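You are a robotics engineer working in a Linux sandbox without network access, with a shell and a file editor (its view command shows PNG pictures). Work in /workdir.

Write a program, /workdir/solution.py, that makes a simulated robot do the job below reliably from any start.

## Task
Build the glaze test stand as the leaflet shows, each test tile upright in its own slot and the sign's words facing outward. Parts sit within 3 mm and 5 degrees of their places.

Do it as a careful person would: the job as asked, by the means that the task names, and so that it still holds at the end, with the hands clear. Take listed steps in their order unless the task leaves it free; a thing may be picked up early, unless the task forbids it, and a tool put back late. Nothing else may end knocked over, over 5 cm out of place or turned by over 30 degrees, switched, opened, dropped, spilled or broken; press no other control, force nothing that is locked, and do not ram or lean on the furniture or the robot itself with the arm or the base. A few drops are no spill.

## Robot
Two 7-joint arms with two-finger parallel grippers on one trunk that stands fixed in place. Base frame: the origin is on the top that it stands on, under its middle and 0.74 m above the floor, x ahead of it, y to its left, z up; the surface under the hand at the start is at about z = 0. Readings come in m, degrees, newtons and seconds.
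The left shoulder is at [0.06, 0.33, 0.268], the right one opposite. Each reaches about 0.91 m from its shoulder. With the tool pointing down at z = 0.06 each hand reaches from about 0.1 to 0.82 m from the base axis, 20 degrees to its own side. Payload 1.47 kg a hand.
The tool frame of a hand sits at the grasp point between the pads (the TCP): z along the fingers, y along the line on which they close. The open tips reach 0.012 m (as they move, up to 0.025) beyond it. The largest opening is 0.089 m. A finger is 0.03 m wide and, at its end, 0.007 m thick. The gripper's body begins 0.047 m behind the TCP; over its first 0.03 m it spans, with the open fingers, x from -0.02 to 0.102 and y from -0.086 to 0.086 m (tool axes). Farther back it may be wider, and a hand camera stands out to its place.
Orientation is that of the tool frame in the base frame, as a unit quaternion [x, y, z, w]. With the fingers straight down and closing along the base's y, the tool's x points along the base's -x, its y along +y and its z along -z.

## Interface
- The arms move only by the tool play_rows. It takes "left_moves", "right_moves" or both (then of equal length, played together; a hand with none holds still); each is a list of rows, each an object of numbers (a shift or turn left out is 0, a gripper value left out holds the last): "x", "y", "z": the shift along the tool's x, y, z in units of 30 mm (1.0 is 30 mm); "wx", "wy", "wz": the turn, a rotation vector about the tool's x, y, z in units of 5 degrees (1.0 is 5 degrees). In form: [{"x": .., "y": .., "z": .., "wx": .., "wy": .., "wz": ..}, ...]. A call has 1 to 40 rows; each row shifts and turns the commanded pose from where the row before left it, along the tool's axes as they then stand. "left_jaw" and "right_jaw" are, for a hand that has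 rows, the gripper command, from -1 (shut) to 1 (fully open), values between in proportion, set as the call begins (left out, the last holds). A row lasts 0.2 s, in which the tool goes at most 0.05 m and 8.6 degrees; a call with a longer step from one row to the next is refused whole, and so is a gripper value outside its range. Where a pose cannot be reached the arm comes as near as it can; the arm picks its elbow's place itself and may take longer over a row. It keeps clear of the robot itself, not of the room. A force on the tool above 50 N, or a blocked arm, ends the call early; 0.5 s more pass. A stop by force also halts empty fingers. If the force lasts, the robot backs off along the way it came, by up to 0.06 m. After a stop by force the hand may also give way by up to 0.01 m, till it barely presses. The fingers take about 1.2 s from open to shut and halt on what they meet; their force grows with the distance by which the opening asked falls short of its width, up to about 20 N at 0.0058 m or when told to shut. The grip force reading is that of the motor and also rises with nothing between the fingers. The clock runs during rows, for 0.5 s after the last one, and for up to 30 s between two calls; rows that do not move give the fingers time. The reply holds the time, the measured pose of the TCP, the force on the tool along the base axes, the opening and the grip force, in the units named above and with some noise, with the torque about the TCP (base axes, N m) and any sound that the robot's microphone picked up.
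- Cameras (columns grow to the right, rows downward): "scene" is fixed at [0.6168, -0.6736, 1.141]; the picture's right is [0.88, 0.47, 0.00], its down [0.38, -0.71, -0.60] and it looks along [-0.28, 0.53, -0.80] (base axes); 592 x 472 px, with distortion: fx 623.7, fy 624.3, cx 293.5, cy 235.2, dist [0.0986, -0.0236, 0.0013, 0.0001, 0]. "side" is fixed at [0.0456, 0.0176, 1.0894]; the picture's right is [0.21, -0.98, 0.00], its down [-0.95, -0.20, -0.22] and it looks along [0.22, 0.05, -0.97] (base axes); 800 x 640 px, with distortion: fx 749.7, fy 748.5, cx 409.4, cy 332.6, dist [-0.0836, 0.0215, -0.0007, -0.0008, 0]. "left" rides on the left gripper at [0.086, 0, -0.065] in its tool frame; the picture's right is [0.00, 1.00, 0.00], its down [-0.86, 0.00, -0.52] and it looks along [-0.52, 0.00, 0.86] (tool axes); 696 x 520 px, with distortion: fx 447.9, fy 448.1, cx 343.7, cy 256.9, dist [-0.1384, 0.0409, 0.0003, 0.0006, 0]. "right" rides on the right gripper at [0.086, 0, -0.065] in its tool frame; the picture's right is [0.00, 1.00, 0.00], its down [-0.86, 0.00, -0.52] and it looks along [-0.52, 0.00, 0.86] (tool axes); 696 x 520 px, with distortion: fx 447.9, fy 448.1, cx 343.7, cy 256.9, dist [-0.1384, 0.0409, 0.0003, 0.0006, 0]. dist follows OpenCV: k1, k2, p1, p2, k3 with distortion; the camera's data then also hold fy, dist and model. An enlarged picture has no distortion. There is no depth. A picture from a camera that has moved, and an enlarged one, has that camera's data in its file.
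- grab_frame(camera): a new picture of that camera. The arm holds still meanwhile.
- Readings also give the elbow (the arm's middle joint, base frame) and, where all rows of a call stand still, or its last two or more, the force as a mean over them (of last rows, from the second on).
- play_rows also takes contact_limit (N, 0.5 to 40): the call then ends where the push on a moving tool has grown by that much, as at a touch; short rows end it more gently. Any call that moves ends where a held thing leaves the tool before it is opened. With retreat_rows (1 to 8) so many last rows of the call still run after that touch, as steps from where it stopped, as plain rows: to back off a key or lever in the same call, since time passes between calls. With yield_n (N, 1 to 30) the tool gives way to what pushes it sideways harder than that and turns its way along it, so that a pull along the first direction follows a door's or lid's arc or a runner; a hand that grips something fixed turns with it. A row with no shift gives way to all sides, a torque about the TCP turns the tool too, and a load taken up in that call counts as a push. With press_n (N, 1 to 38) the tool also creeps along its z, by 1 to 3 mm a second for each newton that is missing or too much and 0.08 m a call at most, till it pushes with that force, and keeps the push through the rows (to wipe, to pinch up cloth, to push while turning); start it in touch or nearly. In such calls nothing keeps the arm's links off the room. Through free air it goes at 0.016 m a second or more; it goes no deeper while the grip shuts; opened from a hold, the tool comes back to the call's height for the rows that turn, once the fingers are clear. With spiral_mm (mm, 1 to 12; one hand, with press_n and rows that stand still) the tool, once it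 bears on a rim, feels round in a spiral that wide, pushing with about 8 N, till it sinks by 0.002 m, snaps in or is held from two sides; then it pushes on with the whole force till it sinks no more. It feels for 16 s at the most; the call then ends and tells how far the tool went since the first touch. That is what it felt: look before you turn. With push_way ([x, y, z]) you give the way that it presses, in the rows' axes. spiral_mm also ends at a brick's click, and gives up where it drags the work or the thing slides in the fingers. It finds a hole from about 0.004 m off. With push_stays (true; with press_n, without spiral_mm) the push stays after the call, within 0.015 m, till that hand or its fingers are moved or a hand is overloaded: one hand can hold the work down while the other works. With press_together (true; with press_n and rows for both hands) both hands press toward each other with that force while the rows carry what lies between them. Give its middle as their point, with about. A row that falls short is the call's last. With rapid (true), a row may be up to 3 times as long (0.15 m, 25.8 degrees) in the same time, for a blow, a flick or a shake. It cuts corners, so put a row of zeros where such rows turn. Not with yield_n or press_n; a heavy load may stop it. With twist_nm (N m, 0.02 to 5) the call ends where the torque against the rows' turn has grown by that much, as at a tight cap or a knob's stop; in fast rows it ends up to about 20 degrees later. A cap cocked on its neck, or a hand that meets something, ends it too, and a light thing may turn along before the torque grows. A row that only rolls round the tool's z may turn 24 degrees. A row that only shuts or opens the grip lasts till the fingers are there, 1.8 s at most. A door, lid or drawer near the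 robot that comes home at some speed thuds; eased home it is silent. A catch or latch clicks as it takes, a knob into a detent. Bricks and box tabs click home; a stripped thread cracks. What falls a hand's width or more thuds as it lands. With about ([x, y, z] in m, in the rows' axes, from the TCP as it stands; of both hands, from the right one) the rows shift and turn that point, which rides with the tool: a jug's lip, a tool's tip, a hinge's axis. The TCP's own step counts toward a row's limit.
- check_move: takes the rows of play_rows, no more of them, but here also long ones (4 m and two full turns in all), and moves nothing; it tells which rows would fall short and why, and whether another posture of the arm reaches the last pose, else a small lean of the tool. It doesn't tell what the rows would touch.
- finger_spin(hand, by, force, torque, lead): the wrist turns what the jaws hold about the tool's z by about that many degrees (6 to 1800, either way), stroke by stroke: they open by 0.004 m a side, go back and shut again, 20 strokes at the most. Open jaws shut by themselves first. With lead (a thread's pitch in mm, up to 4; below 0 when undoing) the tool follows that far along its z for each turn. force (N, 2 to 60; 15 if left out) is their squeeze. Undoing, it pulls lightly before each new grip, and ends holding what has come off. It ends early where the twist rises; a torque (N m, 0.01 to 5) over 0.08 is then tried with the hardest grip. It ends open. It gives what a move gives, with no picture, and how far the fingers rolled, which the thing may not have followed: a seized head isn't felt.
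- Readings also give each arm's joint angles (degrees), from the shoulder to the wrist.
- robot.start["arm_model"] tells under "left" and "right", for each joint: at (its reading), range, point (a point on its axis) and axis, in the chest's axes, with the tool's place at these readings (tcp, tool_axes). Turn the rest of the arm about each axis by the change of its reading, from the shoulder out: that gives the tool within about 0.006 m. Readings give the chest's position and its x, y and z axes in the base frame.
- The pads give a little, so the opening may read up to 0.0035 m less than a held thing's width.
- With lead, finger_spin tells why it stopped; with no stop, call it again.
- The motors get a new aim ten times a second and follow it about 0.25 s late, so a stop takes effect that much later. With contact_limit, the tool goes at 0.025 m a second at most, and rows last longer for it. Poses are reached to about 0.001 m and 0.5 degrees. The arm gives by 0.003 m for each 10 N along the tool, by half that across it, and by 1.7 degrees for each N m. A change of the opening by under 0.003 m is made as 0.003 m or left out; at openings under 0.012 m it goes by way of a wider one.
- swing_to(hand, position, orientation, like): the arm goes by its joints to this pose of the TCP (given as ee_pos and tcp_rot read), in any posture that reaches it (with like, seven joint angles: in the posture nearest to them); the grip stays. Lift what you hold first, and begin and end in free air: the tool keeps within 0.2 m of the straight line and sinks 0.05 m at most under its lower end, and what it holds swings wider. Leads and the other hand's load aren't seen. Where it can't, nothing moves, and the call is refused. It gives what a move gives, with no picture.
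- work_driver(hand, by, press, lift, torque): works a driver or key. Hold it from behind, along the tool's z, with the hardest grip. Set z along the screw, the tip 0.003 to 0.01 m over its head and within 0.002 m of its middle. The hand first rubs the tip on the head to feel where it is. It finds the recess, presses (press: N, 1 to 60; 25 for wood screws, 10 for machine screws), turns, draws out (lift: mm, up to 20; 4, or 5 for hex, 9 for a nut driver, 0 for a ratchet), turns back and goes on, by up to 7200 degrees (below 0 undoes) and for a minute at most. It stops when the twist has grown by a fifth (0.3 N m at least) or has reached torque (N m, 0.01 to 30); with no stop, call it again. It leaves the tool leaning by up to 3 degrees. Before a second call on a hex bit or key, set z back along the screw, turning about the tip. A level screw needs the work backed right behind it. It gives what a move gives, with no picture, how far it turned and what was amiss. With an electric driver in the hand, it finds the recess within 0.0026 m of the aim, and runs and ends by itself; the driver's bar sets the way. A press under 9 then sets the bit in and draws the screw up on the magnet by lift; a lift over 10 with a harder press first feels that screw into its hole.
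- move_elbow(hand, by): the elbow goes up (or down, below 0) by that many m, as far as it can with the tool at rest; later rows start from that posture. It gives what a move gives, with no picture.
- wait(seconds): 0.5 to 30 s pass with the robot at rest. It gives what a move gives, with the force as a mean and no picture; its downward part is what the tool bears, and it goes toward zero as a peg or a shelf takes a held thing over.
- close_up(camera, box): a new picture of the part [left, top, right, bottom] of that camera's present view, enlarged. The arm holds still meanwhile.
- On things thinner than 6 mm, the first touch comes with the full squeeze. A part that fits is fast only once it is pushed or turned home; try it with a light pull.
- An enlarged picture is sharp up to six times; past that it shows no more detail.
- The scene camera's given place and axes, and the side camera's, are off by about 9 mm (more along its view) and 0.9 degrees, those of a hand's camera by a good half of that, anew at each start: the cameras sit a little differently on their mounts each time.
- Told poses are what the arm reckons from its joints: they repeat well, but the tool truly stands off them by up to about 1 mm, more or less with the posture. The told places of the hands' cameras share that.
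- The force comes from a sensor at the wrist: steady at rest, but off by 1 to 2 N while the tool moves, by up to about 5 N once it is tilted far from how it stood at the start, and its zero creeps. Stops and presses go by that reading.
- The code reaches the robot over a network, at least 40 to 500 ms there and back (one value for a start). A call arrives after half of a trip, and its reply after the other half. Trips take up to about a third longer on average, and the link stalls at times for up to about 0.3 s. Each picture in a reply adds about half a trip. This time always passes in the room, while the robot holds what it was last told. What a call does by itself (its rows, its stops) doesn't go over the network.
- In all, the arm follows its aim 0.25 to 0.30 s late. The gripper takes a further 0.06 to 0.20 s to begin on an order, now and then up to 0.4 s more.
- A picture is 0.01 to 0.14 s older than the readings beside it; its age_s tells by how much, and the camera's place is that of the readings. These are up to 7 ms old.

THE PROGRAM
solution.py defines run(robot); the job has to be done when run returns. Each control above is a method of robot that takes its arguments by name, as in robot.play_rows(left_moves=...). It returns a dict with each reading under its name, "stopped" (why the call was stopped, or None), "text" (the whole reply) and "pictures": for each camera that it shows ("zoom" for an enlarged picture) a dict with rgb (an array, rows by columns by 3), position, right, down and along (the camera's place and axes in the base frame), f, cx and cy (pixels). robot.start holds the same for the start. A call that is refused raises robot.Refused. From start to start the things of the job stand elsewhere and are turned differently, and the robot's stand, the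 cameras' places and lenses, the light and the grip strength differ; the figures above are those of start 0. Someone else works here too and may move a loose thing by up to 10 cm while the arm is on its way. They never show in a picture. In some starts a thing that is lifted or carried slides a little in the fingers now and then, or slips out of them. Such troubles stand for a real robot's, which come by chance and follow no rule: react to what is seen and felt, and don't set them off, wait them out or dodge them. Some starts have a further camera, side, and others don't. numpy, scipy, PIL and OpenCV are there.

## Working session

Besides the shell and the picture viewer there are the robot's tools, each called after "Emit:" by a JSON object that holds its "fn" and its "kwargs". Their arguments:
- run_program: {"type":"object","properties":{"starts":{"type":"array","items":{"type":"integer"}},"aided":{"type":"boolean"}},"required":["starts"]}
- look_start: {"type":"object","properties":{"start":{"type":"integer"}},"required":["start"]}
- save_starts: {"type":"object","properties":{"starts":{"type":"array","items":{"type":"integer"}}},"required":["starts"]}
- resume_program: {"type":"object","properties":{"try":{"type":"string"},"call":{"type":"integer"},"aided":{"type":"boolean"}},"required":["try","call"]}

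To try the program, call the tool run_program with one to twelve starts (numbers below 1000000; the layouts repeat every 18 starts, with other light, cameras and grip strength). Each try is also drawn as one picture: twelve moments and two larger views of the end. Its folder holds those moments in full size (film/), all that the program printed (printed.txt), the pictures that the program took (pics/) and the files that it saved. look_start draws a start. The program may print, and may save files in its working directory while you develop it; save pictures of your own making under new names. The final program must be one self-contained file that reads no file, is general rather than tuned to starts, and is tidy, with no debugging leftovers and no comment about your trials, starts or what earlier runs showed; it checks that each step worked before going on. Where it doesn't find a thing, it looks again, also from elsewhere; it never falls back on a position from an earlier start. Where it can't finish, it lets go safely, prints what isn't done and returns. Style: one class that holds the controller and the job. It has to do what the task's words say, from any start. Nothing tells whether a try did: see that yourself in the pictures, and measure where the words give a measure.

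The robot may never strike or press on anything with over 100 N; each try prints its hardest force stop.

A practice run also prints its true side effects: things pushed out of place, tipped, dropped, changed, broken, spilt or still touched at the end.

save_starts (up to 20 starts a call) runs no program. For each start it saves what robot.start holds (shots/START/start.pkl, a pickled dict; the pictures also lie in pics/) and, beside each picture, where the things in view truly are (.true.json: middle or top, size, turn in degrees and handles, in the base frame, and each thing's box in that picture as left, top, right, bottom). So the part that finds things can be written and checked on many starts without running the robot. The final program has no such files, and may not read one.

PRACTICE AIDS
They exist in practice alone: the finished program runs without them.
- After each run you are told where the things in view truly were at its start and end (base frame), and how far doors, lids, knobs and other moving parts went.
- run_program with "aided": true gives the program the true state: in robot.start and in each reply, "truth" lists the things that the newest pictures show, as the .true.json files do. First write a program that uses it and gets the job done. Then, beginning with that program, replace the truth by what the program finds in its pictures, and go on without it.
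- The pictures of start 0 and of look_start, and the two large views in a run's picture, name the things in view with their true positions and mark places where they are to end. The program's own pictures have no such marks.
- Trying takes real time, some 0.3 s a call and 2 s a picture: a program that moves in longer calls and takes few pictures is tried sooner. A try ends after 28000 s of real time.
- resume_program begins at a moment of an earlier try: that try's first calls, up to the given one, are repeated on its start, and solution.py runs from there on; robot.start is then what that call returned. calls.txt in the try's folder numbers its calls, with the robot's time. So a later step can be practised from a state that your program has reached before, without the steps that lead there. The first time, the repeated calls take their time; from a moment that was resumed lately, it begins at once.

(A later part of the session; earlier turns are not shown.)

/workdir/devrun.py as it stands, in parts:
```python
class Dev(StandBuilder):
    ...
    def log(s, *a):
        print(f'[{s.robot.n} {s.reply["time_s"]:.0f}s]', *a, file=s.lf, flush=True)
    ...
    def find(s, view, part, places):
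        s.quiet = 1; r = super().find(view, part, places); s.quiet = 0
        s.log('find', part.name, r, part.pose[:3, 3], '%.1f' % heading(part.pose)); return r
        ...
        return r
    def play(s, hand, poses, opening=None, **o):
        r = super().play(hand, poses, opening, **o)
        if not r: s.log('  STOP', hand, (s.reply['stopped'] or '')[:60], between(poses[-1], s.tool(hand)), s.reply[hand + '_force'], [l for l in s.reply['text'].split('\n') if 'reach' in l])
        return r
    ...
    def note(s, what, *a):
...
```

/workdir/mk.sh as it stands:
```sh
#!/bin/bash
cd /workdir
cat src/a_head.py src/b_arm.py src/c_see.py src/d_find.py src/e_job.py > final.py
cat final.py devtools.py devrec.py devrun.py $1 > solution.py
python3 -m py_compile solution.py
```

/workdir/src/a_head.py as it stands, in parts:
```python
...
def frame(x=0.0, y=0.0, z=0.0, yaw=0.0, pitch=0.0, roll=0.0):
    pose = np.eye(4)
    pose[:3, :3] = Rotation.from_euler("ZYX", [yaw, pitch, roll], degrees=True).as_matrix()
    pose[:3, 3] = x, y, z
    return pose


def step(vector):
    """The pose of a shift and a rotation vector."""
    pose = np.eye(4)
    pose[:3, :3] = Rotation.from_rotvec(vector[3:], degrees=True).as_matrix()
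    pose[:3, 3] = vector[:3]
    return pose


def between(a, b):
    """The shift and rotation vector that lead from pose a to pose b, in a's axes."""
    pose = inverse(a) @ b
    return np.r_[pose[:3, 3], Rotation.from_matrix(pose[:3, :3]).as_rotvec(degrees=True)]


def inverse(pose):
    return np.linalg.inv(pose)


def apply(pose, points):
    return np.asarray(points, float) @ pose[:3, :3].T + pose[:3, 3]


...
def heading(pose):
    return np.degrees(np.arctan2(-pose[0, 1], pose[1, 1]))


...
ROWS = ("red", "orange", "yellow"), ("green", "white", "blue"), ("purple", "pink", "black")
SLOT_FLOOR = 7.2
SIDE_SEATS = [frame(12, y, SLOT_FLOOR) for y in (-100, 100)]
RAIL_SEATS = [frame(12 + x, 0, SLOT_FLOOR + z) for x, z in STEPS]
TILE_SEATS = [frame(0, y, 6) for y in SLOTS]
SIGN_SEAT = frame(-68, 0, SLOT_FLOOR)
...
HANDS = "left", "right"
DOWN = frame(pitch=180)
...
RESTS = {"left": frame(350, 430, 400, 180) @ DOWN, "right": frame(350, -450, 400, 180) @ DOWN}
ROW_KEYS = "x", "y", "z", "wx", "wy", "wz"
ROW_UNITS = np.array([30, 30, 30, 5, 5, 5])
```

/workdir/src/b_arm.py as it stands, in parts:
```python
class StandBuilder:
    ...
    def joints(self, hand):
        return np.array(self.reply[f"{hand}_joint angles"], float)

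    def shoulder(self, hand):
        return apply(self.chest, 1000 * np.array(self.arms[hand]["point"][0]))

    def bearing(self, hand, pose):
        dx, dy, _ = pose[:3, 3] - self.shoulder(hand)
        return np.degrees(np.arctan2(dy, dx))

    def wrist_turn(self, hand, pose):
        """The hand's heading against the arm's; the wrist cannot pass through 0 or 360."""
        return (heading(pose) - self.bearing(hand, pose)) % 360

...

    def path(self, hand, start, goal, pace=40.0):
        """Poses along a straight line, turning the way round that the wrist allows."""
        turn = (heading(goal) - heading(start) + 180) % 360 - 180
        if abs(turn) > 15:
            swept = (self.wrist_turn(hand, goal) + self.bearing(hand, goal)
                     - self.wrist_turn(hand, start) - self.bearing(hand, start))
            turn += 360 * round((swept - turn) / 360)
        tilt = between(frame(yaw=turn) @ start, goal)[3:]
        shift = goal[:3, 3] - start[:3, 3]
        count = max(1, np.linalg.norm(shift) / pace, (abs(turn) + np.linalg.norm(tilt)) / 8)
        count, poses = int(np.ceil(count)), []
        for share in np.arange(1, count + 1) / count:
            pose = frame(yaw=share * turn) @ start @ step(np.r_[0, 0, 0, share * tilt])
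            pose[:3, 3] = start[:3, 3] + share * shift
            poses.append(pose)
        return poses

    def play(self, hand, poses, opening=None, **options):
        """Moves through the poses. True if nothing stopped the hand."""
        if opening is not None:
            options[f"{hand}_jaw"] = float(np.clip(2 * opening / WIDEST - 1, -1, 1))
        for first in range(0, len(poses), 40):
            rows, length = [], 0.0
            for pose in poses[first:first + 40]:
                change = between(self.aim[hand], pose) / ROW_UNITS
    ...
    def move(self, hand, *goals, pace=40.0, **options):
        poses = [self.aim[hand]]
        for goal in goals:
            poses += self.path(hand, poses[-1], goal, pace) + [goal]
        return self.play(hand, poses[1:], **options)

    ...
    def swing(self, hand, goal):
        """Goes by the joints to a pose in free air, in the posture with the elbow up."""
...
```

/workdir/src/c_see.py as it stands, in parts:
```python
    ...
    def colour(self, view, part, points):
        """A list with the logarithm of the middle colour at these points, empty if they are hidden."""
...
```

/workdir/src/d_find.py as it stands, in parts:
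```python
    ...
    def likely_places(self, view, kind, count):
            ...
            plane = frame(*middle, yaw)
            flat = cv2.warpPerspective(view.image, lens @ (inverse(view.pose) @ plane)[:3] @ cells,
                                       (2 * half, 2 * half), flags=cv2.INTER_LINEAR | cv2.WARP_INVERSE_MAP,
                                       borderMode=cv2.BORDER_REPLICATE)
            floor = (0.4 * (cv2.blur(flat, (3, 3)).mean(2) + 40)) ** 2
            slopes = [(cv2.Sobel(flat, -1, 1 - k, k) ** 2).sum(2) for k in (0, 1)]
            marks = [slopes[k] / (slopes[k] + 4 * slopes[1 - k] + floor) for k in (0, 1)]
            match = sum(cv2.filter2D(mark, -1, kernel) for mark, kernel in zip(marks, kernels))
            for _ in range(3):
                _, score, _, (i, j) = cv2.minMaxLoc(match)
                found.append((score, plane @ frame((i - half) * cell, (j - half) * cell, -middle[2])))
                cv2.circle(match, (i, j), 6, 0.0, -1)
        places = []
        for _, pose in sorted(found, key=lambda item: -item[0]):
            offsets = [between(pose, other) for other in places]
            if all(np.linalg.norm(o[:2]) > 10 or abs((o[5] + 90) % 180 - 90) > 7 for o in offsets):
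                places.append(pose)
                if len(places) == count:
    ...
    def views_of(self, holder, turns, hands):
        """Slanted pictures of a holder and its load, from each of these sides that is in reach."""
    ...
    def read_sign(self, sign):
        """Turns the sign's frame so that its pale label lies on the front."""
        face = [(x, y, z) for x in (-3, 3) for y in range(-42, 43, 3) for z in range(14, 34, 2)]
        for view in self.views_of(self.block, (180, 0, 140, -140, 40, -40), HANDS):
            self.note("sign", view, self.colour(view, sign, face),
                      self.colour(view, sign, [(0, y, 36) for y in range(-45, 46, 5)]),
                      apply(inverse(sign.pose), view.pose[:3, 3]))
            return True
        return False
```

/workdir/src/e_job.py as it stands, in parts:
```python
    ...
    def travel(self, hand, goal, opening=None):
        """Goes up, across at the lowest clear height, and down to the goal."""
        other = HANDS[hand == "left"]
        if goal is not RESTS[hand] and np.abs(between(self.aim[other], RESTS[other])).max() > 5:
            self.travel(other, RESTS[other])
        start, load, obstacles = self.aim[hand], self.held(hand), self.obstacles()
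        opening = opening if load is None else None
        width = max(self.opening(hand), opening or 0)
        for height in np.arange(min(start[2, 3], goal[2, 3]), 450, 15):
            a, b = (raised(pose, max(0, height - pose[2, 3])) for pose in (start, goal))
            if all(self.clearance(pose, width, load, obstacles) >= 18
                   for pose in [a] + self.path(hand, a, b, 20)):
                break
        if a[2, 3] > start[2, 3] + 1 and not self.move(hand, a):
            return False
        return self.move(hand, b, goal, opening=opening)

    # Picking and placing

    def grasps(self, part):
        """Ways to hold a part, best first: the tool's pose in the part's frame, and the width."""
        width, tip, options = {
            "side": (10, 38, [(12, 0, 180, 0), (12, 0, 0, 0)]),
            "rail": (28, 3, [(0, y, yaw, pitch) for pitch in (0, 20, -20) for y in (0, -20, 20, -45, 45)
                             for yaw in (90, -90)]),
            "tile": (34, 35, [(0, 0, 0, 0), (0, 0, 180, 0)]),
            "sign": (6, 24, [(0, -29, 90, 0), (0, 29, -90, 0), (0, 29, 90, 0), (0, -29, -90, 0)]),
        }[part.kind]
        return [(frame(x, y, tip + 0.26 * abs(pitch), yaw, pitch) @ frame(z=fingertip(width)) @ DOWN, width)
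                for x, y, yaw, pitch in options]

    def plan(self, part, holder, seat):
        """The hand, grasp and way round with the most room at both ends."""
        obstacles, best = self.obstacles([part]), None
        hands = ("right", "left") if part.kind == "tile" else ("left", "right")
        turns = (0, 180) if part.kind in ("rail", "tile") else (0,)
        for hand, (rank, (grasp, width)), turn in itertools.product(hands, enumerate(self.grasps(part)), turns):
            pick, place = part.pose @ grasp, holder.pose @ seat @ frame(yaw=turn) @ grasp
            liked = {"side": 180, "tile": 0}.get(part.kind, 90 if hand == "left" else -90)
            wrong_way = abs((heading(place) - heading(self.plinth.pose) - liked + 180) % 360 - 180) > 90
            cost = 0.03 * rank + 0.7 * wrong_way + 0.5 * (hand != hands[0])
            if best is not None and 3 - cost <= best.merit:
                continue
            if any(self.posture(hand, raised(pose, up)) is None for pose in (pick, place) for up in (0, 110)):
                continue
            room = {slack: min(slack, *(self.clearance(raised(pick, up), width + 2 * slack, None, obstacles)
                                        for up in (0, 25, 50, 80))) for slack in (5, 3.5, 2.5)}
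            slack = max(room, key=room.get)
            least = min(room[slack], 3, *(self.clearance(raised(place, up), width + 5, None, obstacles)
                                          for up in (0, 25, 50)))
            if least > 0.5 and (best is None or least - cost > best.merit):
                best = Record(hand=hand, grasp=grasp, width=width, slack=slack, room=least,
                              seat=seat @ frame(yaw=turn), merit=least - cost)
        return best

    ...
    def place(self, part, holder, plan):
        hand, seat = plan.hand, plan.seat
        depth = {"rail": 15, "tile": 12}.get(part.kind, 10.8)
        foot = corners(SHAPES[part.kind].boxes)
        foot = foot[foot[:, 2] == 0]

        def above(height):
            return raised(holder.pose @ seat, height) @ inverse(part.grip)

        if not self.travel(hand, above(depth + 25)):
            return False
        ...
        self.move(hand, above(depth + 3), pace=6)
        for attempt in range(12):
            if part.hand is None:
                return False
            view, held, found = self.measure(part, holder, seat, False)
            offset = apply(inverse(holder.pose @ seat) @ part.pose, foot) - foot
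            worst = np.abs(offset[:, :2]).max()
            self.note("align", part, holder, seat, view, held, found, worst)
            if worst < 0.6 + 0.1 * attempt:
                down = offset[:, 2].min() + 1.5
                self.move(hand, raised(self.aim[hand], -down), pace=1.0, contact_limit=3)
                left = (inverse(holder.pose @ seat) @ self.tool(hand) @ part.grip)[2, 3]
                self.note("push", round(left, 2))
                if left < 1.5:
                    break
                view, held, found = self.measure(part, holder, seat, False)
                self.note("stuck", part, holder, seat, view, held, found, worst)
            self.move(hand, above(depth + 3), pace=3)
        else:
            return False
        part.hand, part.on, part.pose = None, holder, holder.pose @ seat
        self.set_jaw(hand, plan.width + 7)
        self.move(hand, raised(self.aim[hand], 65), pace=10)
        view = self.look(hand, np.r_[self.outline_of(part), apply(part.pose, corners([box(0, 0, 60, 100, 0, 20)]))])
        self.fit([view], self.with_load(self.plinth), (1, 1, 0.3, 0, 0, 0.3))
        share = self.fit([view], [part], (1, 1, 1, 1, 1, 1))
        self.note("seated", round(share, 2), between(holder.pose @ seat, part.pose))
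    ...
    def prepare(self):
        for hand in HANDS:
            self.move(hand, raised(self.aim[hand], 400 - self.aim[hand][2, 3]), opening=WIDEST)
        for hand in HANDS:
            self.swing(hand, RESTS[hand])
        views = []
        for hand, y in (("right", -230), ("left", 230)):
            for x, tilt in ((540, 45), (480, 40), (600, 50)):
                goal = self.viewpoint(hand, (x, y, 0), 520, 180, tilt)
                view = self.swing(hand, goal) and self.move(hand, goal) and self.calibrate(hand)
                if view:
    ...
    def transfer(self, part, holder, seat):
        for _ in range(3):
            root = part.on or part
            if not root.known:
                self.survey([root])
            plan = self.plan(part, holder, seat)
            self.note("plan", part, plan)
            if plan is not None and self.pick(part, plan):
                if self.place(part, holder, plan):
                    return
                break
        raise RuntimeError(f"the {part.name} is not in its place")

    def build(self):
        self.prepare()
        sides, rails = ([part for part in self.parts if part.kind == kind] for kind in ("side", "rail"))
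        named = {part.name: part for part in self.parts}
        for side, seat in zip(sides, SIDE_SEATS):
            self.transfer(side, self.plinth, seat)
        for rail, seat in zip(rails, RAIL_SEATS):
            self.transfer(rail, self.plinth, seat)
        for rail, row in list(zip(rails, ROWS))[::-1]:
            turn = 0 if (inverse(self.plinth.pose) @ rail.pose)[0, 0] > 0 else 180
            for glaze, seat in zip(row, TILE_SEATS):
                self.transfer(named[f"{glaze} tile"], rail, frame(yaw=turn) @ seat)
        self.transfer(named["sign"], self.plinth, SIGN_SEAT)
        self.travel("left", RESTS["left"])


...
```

View /workdir/v/a.png

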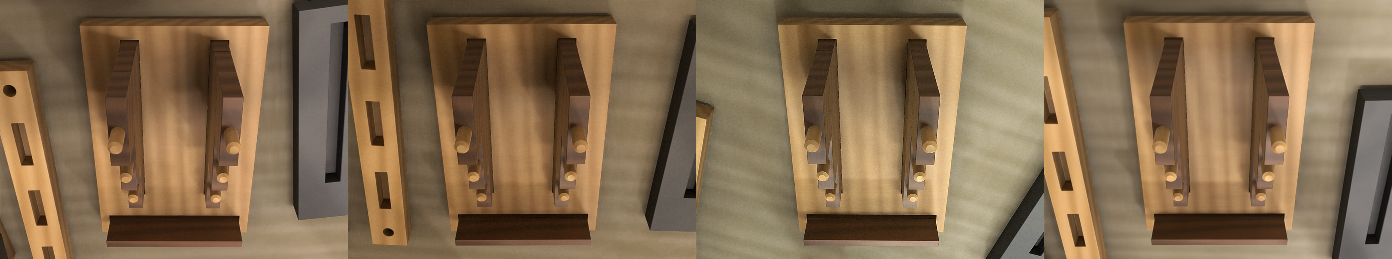

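```bash
cd /workdir && cat > ed.py <<'E'
def sub(f,a,b):
    f=f if '.' in f else f'/workdir/src/{f}.py'
    s=open(f).read(); assert s.count(a)==1,(f,a,s.count(a)); open(f,'w').write(s.replace(a,b))
def cut(f,a,z,b):
    f=f if '.' in f else f'/workdir/src/{f}.py'
    s=open(f).read(); i=s.index(a); j=s.index(z,i+1) if z else len(s); open(f,'w').write(s[:i]+b+s[j:])
E
python3 - <<'E'
from ed import *
sub('a_head','TILE_SEATS = [frame(0, y, 6)','TILE_SEATS = [frame(0, y, SLOT_FLOOR)')
sub('a_head','SLOT_FLOOR = 7.2','SLOT_FLOOR = 7.1')
cut('a_head','RESTS = ','ROW_KEYS','RESTS = {"left": frame(220, 690, 400, 200) @ DOWN, "right": frame(220, -690, 400, 160) @ DOWN}\n')
cut('b_arm','    def path(','    def play(','''    def path(self, hand, start, goal, pace=40.0):
        """Poses from start to goal, turning the way round that the wrist allows.

        A short way is straight; a long one bends round the shoulder.
        """
        turn = (heading(goal) - heading(start) + 180) % 360 - 180
        sweep = self.bearing(hand, goal) - self.bearing(hand, start)
        if abs(turn) > 15:
            swept = self.wrist_turn(hand, goal) - self.wrist_turn(hand, start) + sweep
            turn += 360 * round((swept - turn) / 360)
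        tilt = between(frame(yaw=turn) @ start, goal)[3:]
        if np.linalg.norm(goal[:2, 3] - start[:2, 3]) < 120:
            sweep = 0.0
        centre = self.shoulder(hand)
        a, b = start[:3, 3] - centre, apply(frame(yaw=-sweep), goal[:3, 3] - centre)
        length = np.hypot(np.linalg.norm(b - a), np.radians(sweep) * np.linalg.norm([a[:2], b[:2]], axis=1).max())
        count, poses = int(np.ceil(max(1, length / pace, (abs(turn) + np.linalg.norm(tilt)) / 8))), []
        for share in np.arange(1, count + 1) / count:
            pose = frame(yaw=share * turn) @ start @ step(np.r_[0, 0, 0, share * tilt])
            pose[:3, 3] = centre + apply(frame(yaw=share * sweep), a + share * (b - a))
            poses.append(pose)
        return poses

''')
sub('e_job','''        if goal is not RESTS[hand] and np.abs(between(self.aim[other], RESTS[other])).max() > 5:
            self.travel(other, RESTS[other])
''','''        if goal is not RESTS[hand]:
            self.park(other)
''')
sub('e_job','''    # Picking and placing
''','''    def park(self, hand):
        """Takes an arm out of the other's way and puts its elbow upright again."""
        if np.abs(between(self.aim[hand], RESTS[hand])).max() > 8:
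            self.travel(hand, RESTS[hand])
            if abs(self.joints(hand)[2]) > 25 and self.aim[hand][2, 3] > 350:
                self.swing(hand, RESTS[hand])

    # Picking and placing
''')
sub('e_job','''"tile": (34, 35, [(0, 0, 0, 0), (0, 0, 180, 0)]),''','''"tile": (34, 35, [(0, 0, yaw, pitch) for pitch in (0, 15, -15, 25) for yaw in (0, 180)]),''')
sub('e_job','def plan(self, part, holder, seat):','def plan(self, part, holder, seat, failed):')
sub('e_job','''            cost = 0.03 * rank + 0.7 * wrong_way + 0.5 * (hand != hands[0])
''','''            cost = 0.03 * rank + 0.7 * wrong_way + 0.5 * (hand != hands[0])
            cost += sum(0.4 + (plan.rank == rank) for plan in failed if plan.hand == hand)
''')
sub('e_job','best = Record(hand=hand, grasp=grasp,','best = Record(hand=hand, rank=rank, grasp=grasp,')
sub('e_job','''depth = {"rail": 15, "tile": 12}.get(part.kind, 10.8)''','''depth = 15 if part.kind == "rail" else 11''')
sub('e_job','contact_limit=3)','contact_limit=8)')
sub('e_job','if left < 1.5:','if left < 3:')
sub('e_job','''            self.move(hand, above(depth + 3), pace=3)
''','''            self.move(hand, above(depth + 9), above(depth + 3), pace=3)
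''')
sub('e_job','worst < 0.6 + 0.1 * attempt','worst < (0.9 if part.kind == "rail" else 0.6) + 0.07 * attempt')
sub('e_job','''        for _ in range(3):
            root = part.on or part''','''        failed = []
        for _ in range(5):
            root = part.on or part''')
sub('e_job','self.plan(part, holder, seat)\n','self.plan(part, holder, seat, failed)\n')
sub('e_job','''                break
        raise RuntimeError(f"the {part.name} is not''','''                break
            if plan is not None and root.known:
                failed.append(plan)
        raise RuntimeError(f"the {part.name} is not''')
sub('e_job','''        self.travel("left", RESTS["left"])''','''        for hand in HANDS:
            self.park(hand)''')
cut('d_find','        for view in self.views_of(self.block',None,'''        board = [(x, y, 15) for x in (-80, -58) for y in range(-45, 46, 5)]
        for view in self.views_of(self.block, (0, 40, -40, 180, 140, -140), HANDS):
            self.note("sign", view, self.colour(view, sign, face), self.colour(view, self.block, board),
                      apply(inverse(sign.pose), view.pose[:3, 3]))
            return True
        return False

''')
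sub('devrun.py',"""if 'reach' in l])""","""if 'reach' in l and l.find('short')], s.joints(hand))""")
E
cat > summ.sh <<'E'
#!/bin/bash
for d in /workdir/runs/$1_start*; do echo -n "== $(basename $d) "; grep -E "push|PLAN|seated|LOST|find .*True|reach" $d/log.txt | awk '{ if ($3=="PLAN") {p=1; printf " %s:", substr($4,1,4)} else if ($3=="push") printf "%.1f,", $4; else if ($3=="LOST") printf "LOST%s", $1"]"; else if ($3=="find") {if (p) printf "FOUND(%s)", $4} else if ($3=="STOP") printf "REACH%s", $1"]"; else if ($4<0.7) printf "(%s)", $4 }'; echo; tail -1 $d/printed.txt; done
E
chmod +x summ.sh; ./mk.sh
```

```text
(no output)
```

Emit:
{"fn": "run_program", "kwargs": {"starts": [2,3,4,5,6,7,8,9]}}

```text
start 2: the program ran to its end; ended at 379 s after 181 calls; force stops 0; side effects: none; picture: runs/015_start2/film.png
truly, at the start (base frame, m): stepped side middle [0.33, 0.328, 0.057], turned -88.0 degrees; stepped side middle [0.332, 0.272, 0.057], turned -88.0 degrees; title sign middle [0.245, 0.296, 0.024], turned -88.0 degrees; slotted rail middle [0.328, 0.4, 0.009], turned -2.0 degrees; red test tile middle [0.219, -0.168, 0.034], turned -83.0 degrees; orange test tile middle [0.264, -0.104, 0.034], turned -83.0 degrees; yellow test tile middle [0.167, -0.174, 0.034], turned -83.0 degrees; slotted rail middle [0.326, 0.454, 0.009], turned -2.0 degrees; green test tile middle [0.174, -0.231, 0.034], turned -83.0 degrees; white test tile middle [0.277, -0.219, 0.034], turned -83.0 degrees; blue test tile middle [0.212, -0.11, 0.034], turned -83.0 degrees; slotted rail middle [0.32, 0.526, 0.009], turned 173.0 degrees; purple test tile middle [0.271, -0.162, 0.034], turned -83.0 degrees; pink test tile middle [0.226, -0.225, 0.034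], turned -83.0 degrees; black test tile middle [0.161, -0.116, 0.034], turned -83.0 degrees; leaflet middle [0.618, 0.097, 0.133], turned -98.0 degrees
truly, at the end (base frame, m): stepped side middle [0.332, 0.17, 0.058], turned -90.0 degrees; stepped side middle [0.332, -0.03, 0.058], turned -90.0 degrees; title sign middle [0.245, 0.296, 0.024], turned -88.0 degrees; slotted rail middle [0.372, 0.07, 0.102], turned -90.0 degrees; red test tile middle [0.219, -0.168, 0.034], turned -83.0 degrees; orange test tile middle [0.264, -0.104, 0.034], turned -83.0 degrees; yellow test tile middle [0.167, -0.174, 0.034], turned -83.0 degrees; slotted rail middle [0.332, 0.069, 0.072], turned -90.0 degrees; green test tile middle [0.174, -0.231, 0.034], turned -83.0 degrees; white test tile middle [0.277, -0.219, 0.034], turned -83.0 degrees; blue test tile middle [0.212, -0.11, 0.034], turned -83.0 degrees; slotted rail middle [0.291, 0.07, 0.042], turned 90.0 degrees; purple test tile middle [0.373, 0.128, 0.127], turned -90.0 degrees; pink test tile middle [0.373, 0.07, 0.127], turned 90.0 degrees; black test tile middle [0.372, 0.012, 0.127], turned -90.0 degrees; tile setter middle [0.219, -0.168, 0.008], turned -83.0 degrees
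Not done: the green tile is not in its place

start 3: the program ran to its end; ended at 273 s after 103 calls; force stops 0; side effects: gt rail1 is still touched; picture: runs/015_start3/film.png
truly, at the start (base frame, m): stepped side middle [0.338, 0.162, 0.057], turned -72.0 degrees; stepped side middle [0.355, 0.108, 0.057], turned -72.0 degrees; title sign middle [0.264, 0.109, 0.024], turned -72.0 degrees; slotted rail middle [0.39, 0.416, 0.009], turned -157.0 degrees; red test tile middle [0.24, -0.406, 0.034], turned -63.0 degrees; orange test tile middle [0.261, -0.331, 0.034], turned -63.0 degrees; yellow test tile middle [0.194, -0.43, 0.034], turned -63.0 degrees; slotted rail middle [0.203, 0.259, 0.009], turned 0.0 degrees; green test tile middle [0.22, -0.481, 0.034], turned -63.0 degrees; white test tile middle [0.313, -0.435, 0.034], turned -63.0 degrees; blue test tile middle [0.214, -0.354, 0.034], turned -63.0 degrees; slotted rail middle [0.318, 0.314, 0.009], turned -3.0 degrees; purple test tile middle [0.287, -0.383, 0.034], turned -63.0 degrees; pink test tile middle [0.266, -0.458, 0.034], turned -63.0 degrees; black test tile middle [0.168, -0.378, 0.034], turned -63.0 degrees; leaflet middle [0.554, -0.252, 0.133], turned -90.0 degrees
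truly, at the end (base frame, m): stepped side middle [0.332, -0.03, 0.058], turned -90.0 degrees; stepped side middle [0.332, -0.23, 0.058], turned -90.0 degrees; title sign middle [0.264, 0.109, 0.024], turned -72.0 degrees; slotted rail middle [0.39, 0.416, 0.009], turned -157.0 degrees; red test tile middle [0.24, -0.406, 0.034], turned -63.0 degrees; orange test tile middle [0.261, -0.331, 0.034], turned -63.0 degrees; yellow test tile middle [0.194, -0.43, 0.034], turned -63.0 degrees; slotted rail middle [0.333, -0.12, 0.351], turned -84.0 degrees; green test tile middle [0.22, -0.481, 0.034], turned -63.0 degrees; white test tile middle [0.313, -0.435, 0.034], turned -63.0 degrees; blue test tile middle [0.214, -0.354, 0.034], turned -63.0 degrees; slotted rail middle [0.292, -0.131, 0.042], turned -90.0 degrees; purple test tile middle [0.287, -0.383, 0.034], turned -63.0 degrees; pink test tile middle [0.266, -0.458, 0.034], turned -63.0 degrees; black test tile middle [0.168, -0.378, 0.034], turned -63.0 degrees; slate plinth middle [0.32, -0.13, 0.009], turned -90.0 degrees
Not done: the rail is not in its place

start 4: the program ran to its end; ended at 691 s after 327 calls; force stops 0; side effects: gt yellow tile is still touched; picture: runs/015_start4/film.png
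truly, at the start (base frame, m): stepped side middle [0.385, 0.269, 0.057], turned -111.0 degrees; stepped side middle [0.366, 0.217, 0.057], turned -111.0 degrees; title sign middle [0.295, 0.273, 0.024], turned -111.0 degrees; slotted rail middle [0.181, 0.12, 0.009], turned -85.0 degrees; red test tile middle [0.305, -0.26, 0.034], turned -105.0 degrees; orange test tile middle [0.37, -0.218, 0.034], turned -105.0 degrees; yellow test tile middle [0.254, -0.247, 0.034], turned -105.0 degrees; slotted rail middle [0.403, 0.388, 0.009], turned 13.0 degrees; green test tile middle [0.239, -0.303, 0.034], turned -105.0 degrees; white test tile middle [0.34, -0.33, 0.034], turned -105.0 degrees; blue test tile middle [0.32, -0.204, 0.034], turned -105.0 degrees; slotted rail middle [0.396, 0.533, 0.009], turned 43.0 degrees; purple test tile middle [0.355, -0.274, 0.034], turned -105.0 degrees; pink test tile middle [0.29, -0.316, 0.034], turned -105.0 degrees; black test tile middle [0.269, -0.191, 0.034], turned -105.0 degrees; slate plinth middle [0.32, 0.02, 0.009], turned -90.0 degrees
truly, at the end (base frame, m): stepped side middle [0.332, 0.121, 0.058], turned -90.0 degrees; stepped side middle [0.333, -0.08, 0.058], turned -90.0 degrees; title sign middle [0.295, 0.273, 0.024], turned -111.0 degrees; slotted rail middle [0.293, 0.021, 0.042], turned -90.0 degrees; red test tile middle [0.294, 0.079, 0.067], turned 90.0 degrees; orange test tile middle [0.294, 0.021, 0.067], turned 90.0 degrees; yellow test tile middle [0.295, -0.038, 0.079], turned 90.0 degrees; slotted rail middle [0.373, 0.021, 0.102], turned -90.0 degrees; green test tile middle [0.333, 0.079, 0.097], turned 90.0 degrees; white test tile middle [0.334, 0.021, 0.097], turned 90.0 degrees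; blue test tile middle [0.334, -0.036, 0.097], turned 90.0 degrees; slotted rail middle [0.333, 0.021, 0.072], turned -90.0 degrees; purple test tile middle [0.374, 0.08, 0.127], turned 90.0 degrees; pink test tile middle [0.374, 0.021, 0.127], turned 90.0 degrees; black test tile middle [0.374, -0.036, 0.127], turned 90.0 degrees; slate plinth middle [0.32, 0.02, 0.009], turned -90.0 degrees
Not done: the yellow tile is not in its place

start 5: the program ran to its end; ended at 642 s after 315 calls; force stops 0; side effects: none; picture: runs/015_start5/film.png
truly, at the start (base frame, m): stepped side middle [0.387, 0.269, 0.057], turned -91.0 degrees; stepped side middle [0.386, 0.213, 0.057], turned -91.0 degrees; title sign middle [0.3, 0.243, 0.024], turned -91.0 degrees; slotted rail middle [0.349, 0.356, 0.009], turned -1.0 degrees; red test tile middle [0.337, -0.243, 0.034], turned -112.0 degrees; orange test tile middle [0.407, -0.209, 0.034], turned -112.0 degrees; yellow test tile middle [0.289, -0.224, 0.034], turned -112.0 degrees; slotted rail middle [0.327, 0.407, 0.009], turned -2.0 degrees; green test tile middle [0.268, -0.278, 0.034], turned -112.0 degrees; white test tile middle [0.364, -0.316, 0.034], turned -112.0 degrees; blue test tile middle [0.359, -0.189, 0.034], turned -112.0 degrees; slotted rail middle [0.369, 0.511, 0.009], turned 11.0 degrees; purple test tile middle [0.386, -0.263, 0.034], turned -112.0 degrees; pink test tile middle [0.316, -0.297, 0.034], turned -112.0 degrees; black test tile middle [0.311, -0.17, 0.034], turned -112.0 degrees; tile setter middle [0.337, -0.243, 0.008], turned -112.0 degrees
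truly, at the end (base frame, m): stepped side middle [0.332, 0.12, 0.058], turned -90.0 degrees; stepped side middle [0.333, -0.08, 0.058], turned -90.0 degrees; title sign middle [0.252, 0.02, 0.025], turned -90.0 degrees; slotted rail middle [0.293, 0.019, 0.042], turned -90.0 degrees; red test tile middle [0.294, 0.077, 0.067], turned 90.0 degrees; orange test tile middle [0.294, 0.019, 0.067], turned 90.0 degrees; yellow test tile middle [0.293, -0.039, 0.067], turned 90.0 degrees; slotted rail middle [0.373, 0.02, 0.102], turned -90.0 degrees; green test tile middle [0.333, 0.079, 0.097], turned 90.0 degrees; white test tile middle [0.334, 0.02, 0.097], turned 90.0 degrees; blue test tile middle [0.334, -0.038, 0.097], turned 90.0 degrees; slotted rail middle [0.333, 0.02, 0.072], turned -90.0 degrees; purple test tile middle [0.374, 0.078, 0.127], turned 90.0 degrees; pink test tile middle [0.374, 0.02, 0.127], turned 90.0 degrees; black test tile middle [0.374, -0.038, 0.127], turned 90.0 degrees
finished

start 6: the program ran to its end; ended at 622 s after 302 calls; force stops 0; side effects: none; picture: runs/015_start6/film.png
truly, at the start (base frame, m): stepped side middle [0.299, 0.361, 0.057], turned -94.0 degrees; stepped side middle [0.296, 0.305, 0.057], turned -94.0 degrees; title sign middle [0.212, 0.339, 0.024], turned -94.0 degrees; slotted rail middle [0.245, 0.46, 0.009], turned 3.0 degrees; red test tile middle [0.305, -0.127, 0.034], turned -97.0 degrees; orange test tile middle [0.363, -0.076, 0.034], turned -97.0 degrees; yellow test tile middle [0.253, -0.121, 0.034], turned -97.0 degrees; slotted rail middle [0.225, 0.523, 0.009], turned -4.0 degrees; green test tile middle [0.246, -0.178, 0.034], turned -97.0 degrees;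 white test tile middle [0.35, -0.191, 0.034], turned -97.0 degrees; blue test tile middle [0.312, -0.069, 0.034], turned -97.0 degrees; slotted rail middle [0.429, 0.653, 0.009], turned -41.0 degrees; purple test tile middle [0.356, -0.133, 0.034], turned -97.0 degrees; pink test tile middle [0.298, -0.185, 0.034], turned -97.0 degrees; black test tile middle [0.26, -0.063, 0.034], turned -97.0 degrees; leaflet middle [0.606, 0.074, 0.133], turned -93.0 degrees
truly, at the end (base frame, m): stepped side middle [0.332, 0.22, 0.058], turned -90.0 degrees; stepped side middle [0.333, 0.02, 0.058], turned -90.0 degrees; title sign middle [0.212, 0.339, 0.024], turned -94.0 degrees; slotted rail middle [0.293, 0.12, 0.042], turned -90.0 degrees; red test tile middle [0.293, 0.179, 0.067], turned 90.0 degrees; orange test tile middle [0.294, 0.12, 0.067], turned 90.0 degrees; yellow test tile middle [0.294, 0.063, 0.067], turned 90.0 degrees; slotted rail middle [0.333, 0.12, 0.072], turned -90.0 degrees; green test tile middle [0.333, 0.178, 0.097], turned 90.0 degrees; white test tile middle [0.334, 0.119, 0.097], turned 90.0 degrees; blue test tile middle [0.334, 0.062, 0.097], turned 90.0 degrees; slotted rail middle [0.373, 0.12, 0.102], turned -90.0 degrees; purple test tile middle [0.374, 0.178, 0.127], turned 90.0 degrees; pink test tile middle [0.374, 0.12, 0.127], turned 90.0 degrees; black test tile middle [0.374, 0.061, 0.127], turned 90.0 degrees; parts block middle [0.282, 0.334, 0.008], turned -94.0 degrees
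Not done: the sign is not in its place

start 7: the program ran to its end; ended at 771 s after 300 calls; force stops 0; side effects: none; picture: runs/015_start7/film.png
truly, at the start (base frame, m): stepped side middle [0.377, 0.23, 0.057], turned -89.0 degrees; stepped side middle [0.378, 0.174, 0.057], turned -89.0 degrees; title sign middle [0.291, 0.2, 0.024], turned -89.0 degrees; slotted rail middle [0.33, 0.29, 0.009], turned 0.0 degrees; red test tile middle [0.426, -0.287, 0.034], turned -85.0 degrees; orange test tile middle [0.473, -0.225, 0.034], turned -85.0 degrees; yellow test tile middle [0.375, -0.292, 0.034], turned -85.0 degrees; slotted rail middle [0.291, 0.365, 0.009], turned -4.0 degrees; green test tile middle [0.38, -0.349, 0.034], turned -85.0 degrees; white test tile middle [0.483, -0.34, 0.034], turned -85.0 degrees; blue test tile middle [0.421, -0.229, 0.034], turned -85.0 degrees; slotted rail middle [0.237, 0.49, 0.009], turned 36.0 degrees; purple test tile middle [0.478, -0.282, 0.034], turned -85.0 degrees; pink test tile middle [0.431, -0.345, 0.034], turned -85.0 degrees; black test tile middle [0.369, -0.234, 0.034], turned -85.0 degrees; leaflet middle [0.628, 0.079, 0.133], turned -82.0 degrees
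truly, at the end (base frame, m): stepped side middle [0.332, 0.07, 0.058], turned -90.0 degrees; stepped side middle [0.333, -0.13, 0.058], turned -90.0 degrees; title sign middle [0.252, -0.029, 0.025], turned -90.0 degrees; slotted rail middle [0.333, -0.03, 0.072], turned -90.0 degrees; red test tile middle [0.294, 0.028, 0.067], turned 90.0 degrees; orange test tile middle [0.294, -0.03, 0.067], turned 90.0 degrees; yellow test tile middle [0.294, -0.088, 0.067], turned 90.0 degrees; slotted rail middle [0.293, -0.03, 0.042], turned -90.0 degrees; green test tile middle [0.333, 0.028, 0.097], turned 91.0 degrees; white test tile middle [0.334, -0.031, 0.097], turned 90.0 degrees; blue test tile middle [0.334, -0.088, 0.097], turned 90.0 degrees; slotted rail middle [0.373, -0.03, 0.102], turned -90.0 degrees; purple test tile middle [0.373, 0.028, 0.127], turned 91.0 degrees; pink test tile middle [0.374, -0.03, 0.127], turned 90.0 degrees; black test tile middle [0.374, -0.089, 0.127], turned 90.0 degrees
finished

start 8: the program ran to its end; ended at 420 s after 210 calls; force stops 0; side effects: gt pink tile is still touched; picture: runs/015_start8/film.png
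truly, at the start (base frame, m): stepped side middle [0.392, 0.266, 0.057], turned -101.0 degrees; stepped side middle [0.381, 0.211, 0.057], turned -101.0 degrees; title sign middle [0.302, 0.256, 0.024], turned -101.0 degrees; slotted rail middle [0.397, 0.384, 0.009], turned -2.0 degrees; red test tile middle [0.267, -0.261, 0.034], turned -95.0 degrees; orange test tile middle [0.323, -0.208, 0.034], turned -95.0 degrees; yellow test tile middle [0.215, -0.257, 0.034], turned -95.0 degrees; slotted rail middle [0.252, 0.539, 0.009], turned 10.0 degrees; green test tile middle [0.21, -0.315, 0.034], turned -95.0 degrees; white test tile middle [0.314, -0.324, 0.034], turned -95.0 degrees; blue test tile middle [0.272, -0.204, 0.034], turned -95.0 degrees; slotted rail middle [0.292, 0.466, 0.009], turned 4.0 degrees; purple test tile middle [0.319, -0.266, 0.034], turned -95.0 degrees; pink test tile middle [0.262, -0.319, 0.034], turned -95.0 degrees; black test tile middle [0.22, -0.199, 0.034], turned -95.0 degrees; cobalt glaze jar middle [0.71, -0.42, 0.043], turned -72.0 degrees
truly, at the end (base frame, m): stepped side middle [0.333, 0.12, 0.058], turned -90.0 degrees; stepped side middle [0.333, -0.08, 0.058], turned -90.0 degrees; title sign middle [0.302, 0.255, 0.024], turned -101.0 degrees; slotted rail middle [0.293, 0.02, 0.042], turned -90.0 degrees; red test tile middle [0.267, -0.261, 0.034], turned -95.0 degrees; orange test tile middle [0.323, -0.208, 0.034], turned -95.0 degrees; yellow test tile middle [0.215, -0.257, 0.034], turned -95.0 degrees; slotted rail middle [0.333, 0.02, 0.072], turned -90.0 degrees; green test tile middle [0.21, -0.315, 0.034], turned -95.0 degrees; white test tile middle [0.314, -0.324, 0.034], turned -95.0 degrees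; blue test tile middle [0.272, -0.204, 0.034], turned -95.0 degrees; slotted rail middle [0.373, 0.019, 0.102], turned -90.0 degrees; purple test tile middle [0.374, 0.078, 0.127], turned 90.0 degrees; pink test tile middle [0.375, 0.018, 0.139], turned 90.0 degrees; black test tile middle [0.22, -0.199, 0.034], turned -95.0 degrees; slate plinth middle [0.32, 0.02, 0.009], turned -90.0 degrees
Not done: the pink tile is not in its place

start 9: the program ran to its end; ended at 721 s after 351 calls; force stops 0; side effects: none; picture: runs/015_start9/film.png
truly, at the start (base frame, m): stepped side middle [0.288, 0.208, 0.057], turned -92.0 degrees; stepped side middle [0.286, 0.152, 0.057], turned -92.0 degrees; title sign middle [0.201, 0.183, 0.024], turned -92.0 degrees; slotted rail middle [0.351, 0.279, 0.009], turned 1.0 degrees; red test tile middle [0.395, -0.289, 0.034], turned -76.0 degrees; orange test tile middle [0.431, -0.22, 0.034], turned -76.0 degrees; yellow test tile middle [0.345, -0.302, 0.034], turned -76.0 degrees; slotted rail middle [0.41, 0.368, 0.009], turned 10.0 degrees; green test tile middle [0.359, -0.358, 0.034], turned -76.0 degrees; white test tile middle [0.46, -0.332, 0.034], turned -76.0 degrees; blue test tile middle [0.381, -0.233, 0.034], turned -76.0 degrees; slotted rail middle [0.416, 0.477, 0.009], turned 13.0 degrees; purple test tile middle [0.446, -0.276, 0.034], turned -76.0 degrees; pink test tile middle [0.41, -0.345, 0.034], turned -76.0 degrees; black test tile middle [0.331, -0.246, 0.034], turned -76.0 degrees; tile setter middle [0.395, -0.289, 0.008], turned -76.0 degrees
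truly, at the end (base frame, m): stepped side middle [0.332, 0.07, 0.058], turned -90.0 degrees; stepped side middle [0.333, -0.13, 0.058], turned -90.0 degrees; title sign middle [0.252, -0.03, 0.025], turned -90.0 degrees; slotted rail middle [0.333, -0.03, 0.072], turned -90.0 degrees; red test tile middle [0.294, 0.028, 0.067], turned 90.0 degrees; orange test tile middle [0.294, -0.03, 0.067], turned 90.0 degrees; yellow test tile middle [0.294, -0.088, 0.067], turned 90.0 degrees; slotted rail middle [0.293, -0.03, 0.042], turned -90.0 degrees; green test tile middle [0.334, 0.027, 0.097], turned 90.0 degrees; white test tile middle [0.334, -0.03, 0.097], turned 90.0 degrees; blue test tile middle [0.334, -0.089, 0.097], turned 90.0 degrees; slotted rail middle [0.373, -0.031, 0.102], turned -90.0 degrees; purple test tile middle [0.374, 0.028, 0.127], turned 90.0 degrees; pink test tile middle [0.374, -0.031, 0.127], turned 90.0 degrees; black test tile middle [0.374, -0.089, 0.127], turned 90.0 degrees
finished
```

```bash
cd /workdir; ./summ.sh 015; grep -hE " sign \[" runs/015_start*/log.txt | sed 's/array//g; s/, dtype=float32//g'; for s in 2 3 6; do echo == $s; grep -v "fit " runs/015_start$s/log.txt | tail -5 | cut -c1-330; done
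```

```text
== 015_start2  side:-0.4, side:0.2, rail:0.2, rail:-0.5, rail:-0.4, purp:0.7, pink:0.6, blac:-0.5, gree:REACH[176] gree:REACH[178] gree:REACH[179] gree:REACH[180] gree:REACH[181]
Not done: the green tile is not in its place
== 015_start3  side:0.6, side:-0.3, rail:0.3, rail:REACH[92] rail:REACH[103]
Not done: the rail is not in its place
== 015_start4 REACH[33] side:-0.2, side:0.1, rail:0.3, rail:0.3, rail:0.6, purp:-0.1, pink:-0.5, blac:-0.6, gree:12.6,12.6,12.7,0.5, whit:-0.1, blue:-0.1, red:0.4, oran:0.4, yell:12.9,13.0,12.8,13.1,12.9,12.9,13.2,12.8,12.9,12.9,
Not done: the yellow tile is not in its place
== 015_start5  side:-0.3, side:0.3, rail:0.3, rail:0.2, rail:1.7, purp:0.6, pink:-0.1, blac:1.1, gree:13.2,13.2,13.2,12.7,1.1, whit:1.3, blue:0.8, red:1.2, oran:13.1,1.2, yell:1.0, sign:0.3,
finished
== 015_start6  side:-0.5, side:-1.1, rail:0.1, rail:-0.1, rail:FOUND(rail) rail:-0.4, purp:0.7, pink:1.1, blac:-0.3, gree:0.4, whit:0.2, blue:0.7, red:0.8, oran:0.1, yell:0.5, sign:REACH[297] sign:REACH[299] sign:REACH[300] sign:REACH[301] sign:REACH[302]
Not done: the sign is not in its place
== 015_start7 REACH[32] side:0.1, side:-0.2, rail:0.2, rail:0.1, rail:-0.3, purp:0.1, pink:0.5, blac:0.1, gree:0.0, whit:0.4, blue:0.1, red:1.1, oran:0.3, yell:0.6, sign:1.3,
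finished
== 015_start8  side:0.4, side:0.5, rail:0.1, rail:0.1, rail:FOUND(rail) rail:1.3, purp:0.1, pink:13.1,13.1,12.8,13.0,13.3,13.4,13.4,13.2,13.5,13.2,13.6,
Not done: the pink tile is not in its place
== 015_start9 REACH[33] side:0.5, side:0.5, rail:FOUND(rail) rail:-0.3, rail:-0.1, rail:0.4, purp:0.5, pink:12.2,0.4, blac:0.3, gree:0.7, whit:10.9,0.5, blue:0.6, red:0.9, oran:1.1, yell:0.1, sign:0.6,
finished
[35 105s]  sign [([5.24, 5.08, 4.87])] [([4.94, 4.61, 4.14])] [ -58.99 -109.37  276.67]
[35 112s]  sign [([5.49, 5.44, 5.3 ])] [([5.27, 5.05, 4.65])] [-97.83   3.14 276.2 ]
[37 123s]  sign [([5.27, 5.16, 5.02])] [([5.02, 4.77, 4.36])] [ -58.46 -108.96  275.99]
[34 102s]  sign [([5.31, 5.27, 5.14])] [([5.1 , 4.91, 4.52])] [-95.9    2.44 279.73]
[307 625s]   align sign [-0.97  0.01 13.63 -1.11  0.02  0.16] worst 1.11 aim-told [ 0. -0.  0. -0.  0. -0.]
[309 627s]   align sign [-0.31 -0.17 14.38  0.17  0.18  0.18] worst 0.47 aim-told [ 0.  0.  0. -0. -0. -0.]
[35 105s]  sign [([5.16, 5.01, 4.79])] [([4.93, 4.66, 4.27])] [-62.28 108.62 275.17]
[40 143s]  sign [([5.11, 4.97, 4.69])] [([4.86, 4.56, 4.08])] [-98.78  -0.27 274.8 ]
[292 749s]   align sign [ 0.37 -0.57 17.28 -1.14 -0.09  0.3 ] worst 0.63 aim-told [ 0.  0.  0. -0. -0.  0.]
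[294 752s]   align sign [ 0.13 -0.24 14.98 -0.28 -0.06 -0.27] worst 0.36 aim-told [ 0.  0.  0. -0.  0.  0.]
[34 105s]  sign [([5.5 , 5.35, 5.19])] [([5.35, 5.06, 4.66])] [-91.15   2.69 278.08]
[40 128s]  sign [([5.22, 5.1 , 4.91])] [([4.94, 4.63, 4.18])] [-95.94   2.54 276.04]
[340 698s]   align sign [-0.47  0.2  13.58  0.69  0.03 -0.31] worst 0.74 aim-told [ 0.  0.  0.  0. -0. -0.]
[342 701s]   align sign [ 0.6   1.12 15.1  -0.07 -0.29  0.16] worst 1.13 aim-told [ 0. -0.  0.  0.  0.  0.]
[344 703s]   align sign [ 0.   -0.71 13.99 -0.21 -0.02  0.18] worst 0.72 aim-told [-0. -0.  0.  0.  0.  0.]
== 2
[179 377s]   STOP left  [  10.9    11.3  -160.73   11.8   -11.22  -84.27] [0.1, -0.3, 0.1] ['left hand out of reach, approached as far as the arm can: row 2 (row 2: the arm would meet the other arm; short by 0.006 m and 7.0 degrees)'] [ 35.1  24.8  53.3  77.5 -19.5  86.2  -1.8]
[179 377s] PLAN green tile ('left', array([ 6.3 , -0.  , 62.43]), -173, 5, 3, np.float64(1.15))
[180 378s]   STOP left  [ -10.89  -11.4  -160.73   11.51   11.97   94.63] [0.0, -0.3, 0.2] ['left hand out of reach, approached as far as the arm can: row 1 (row 1: the arm would meet the other arm; short by 0.004 m and 7.0 degrees)'] [ 35.1  24.8  53.3  77.5 -19.5  86.3  -1.8]
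[180 378s] PLAN green tile ('left', array([10.29,  0.  , 63.58]), 7, 5, 3, np.float64(0.02))
[181 379s]   STOP left  [  41.77   11.4  -153.67   19.06  -19.31  -83.28] [0.0, -0.2, 0.1] ['left hand out of reach, approached as far as the arm can: row 1 (row 1: the arm would meet the other arm; short by 0.006 m and 6.0 degrees)'] [ 35.1  24.8  53.3  77.5 -19.5  86.3  -1.8]
== 3
[89 219s] PLAN rail ('right', array([ 0.  ,  0.  , 27.72]), 180, 5, 3, np.float64(2.5))
[92 239s]   STOP right  [  34.94   14.37 -105.18   -0.46    0.12    0.65] [-0.2, 0.4, 0.6] ['right hand out of reach, approached as far as the arm can: row 39 (row 39: the arm would meet the other arm; short by 0.035 m and 0.0 degrees)'] [ 41.7  32.4  43.3  79.6 -22.4  77.1  86.9]
[92 239s] PLAN rail ('left', array([-0.  , -8.46, 31.43]), 180, 5, 3, np.float64(2.4))
[100 263s]   jaw 0 28.1 [-0.8, 0.0, 2.1] [-24.7 -26.2  51.8 170.8  34.9  52.3  -8. ]
[103 273s]   STOP left  [-108.66   -3.06 -228.57   -2.81    0.38   -3.32] [0.2, -0.2, -0.4] ['left hand out of reach, approached as far as the arm can: row 13 (row 13: the arm is stretched; short by 0.023 m and 4.0 degrees)'] [ 53.5  49.   49.1  19.7 -45.7 136.  -19.6]
== 6
[300 621s]   STOP right  [ -52.18   32.72 -166.36    0.08    0.08  -20.26] [-0.1, -0.9, -0.1] ['right hand out of reach, approached as far as the arm can: row 1 (row 1: the arm would meet the other arm; short by 0.021 m and 7.0 degrees)'] [ 61.   31.4  19.9  59.4 -10.1  90.6 -28.6]
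[300 621s] PLAN sign ('right', array([  0.  , -29.  ,  48.64]), -94, 5, 3, np.float64(-1.79))
[301 622s]   STOP right  [ -52.18   32.62 -166.36    0.08    0.08  -20.26] [0.0, -0.9, -0.4] ['right hand out of reach, approached as far as the arm can: row 1 (row 1: the arm would meet the other arm; short by 0.021 m and 7.0 degrees)'] [ 61.   31.4  19.9  59.4 -10.1  90.6 -28.6]
[301 622s] PLAN sign ('right', array([  0.  , -29.  ,  48.64]), -94, 5, 3, np.float64(-3.19))
[302 622s]   STOP right  [ -52.18   32.72 -166.36    0.08    0.08  -20.26] [0.2, -0.7, -0.2] ['right hand out of reach, approached as far as the arm can: row 1 (row 1: the arm would meet the other arm; short by 0.021 m and 7.0 degrees)'] [ 61.   31.4  19.9  59.4 -10.1  90.6 -28.6]
```

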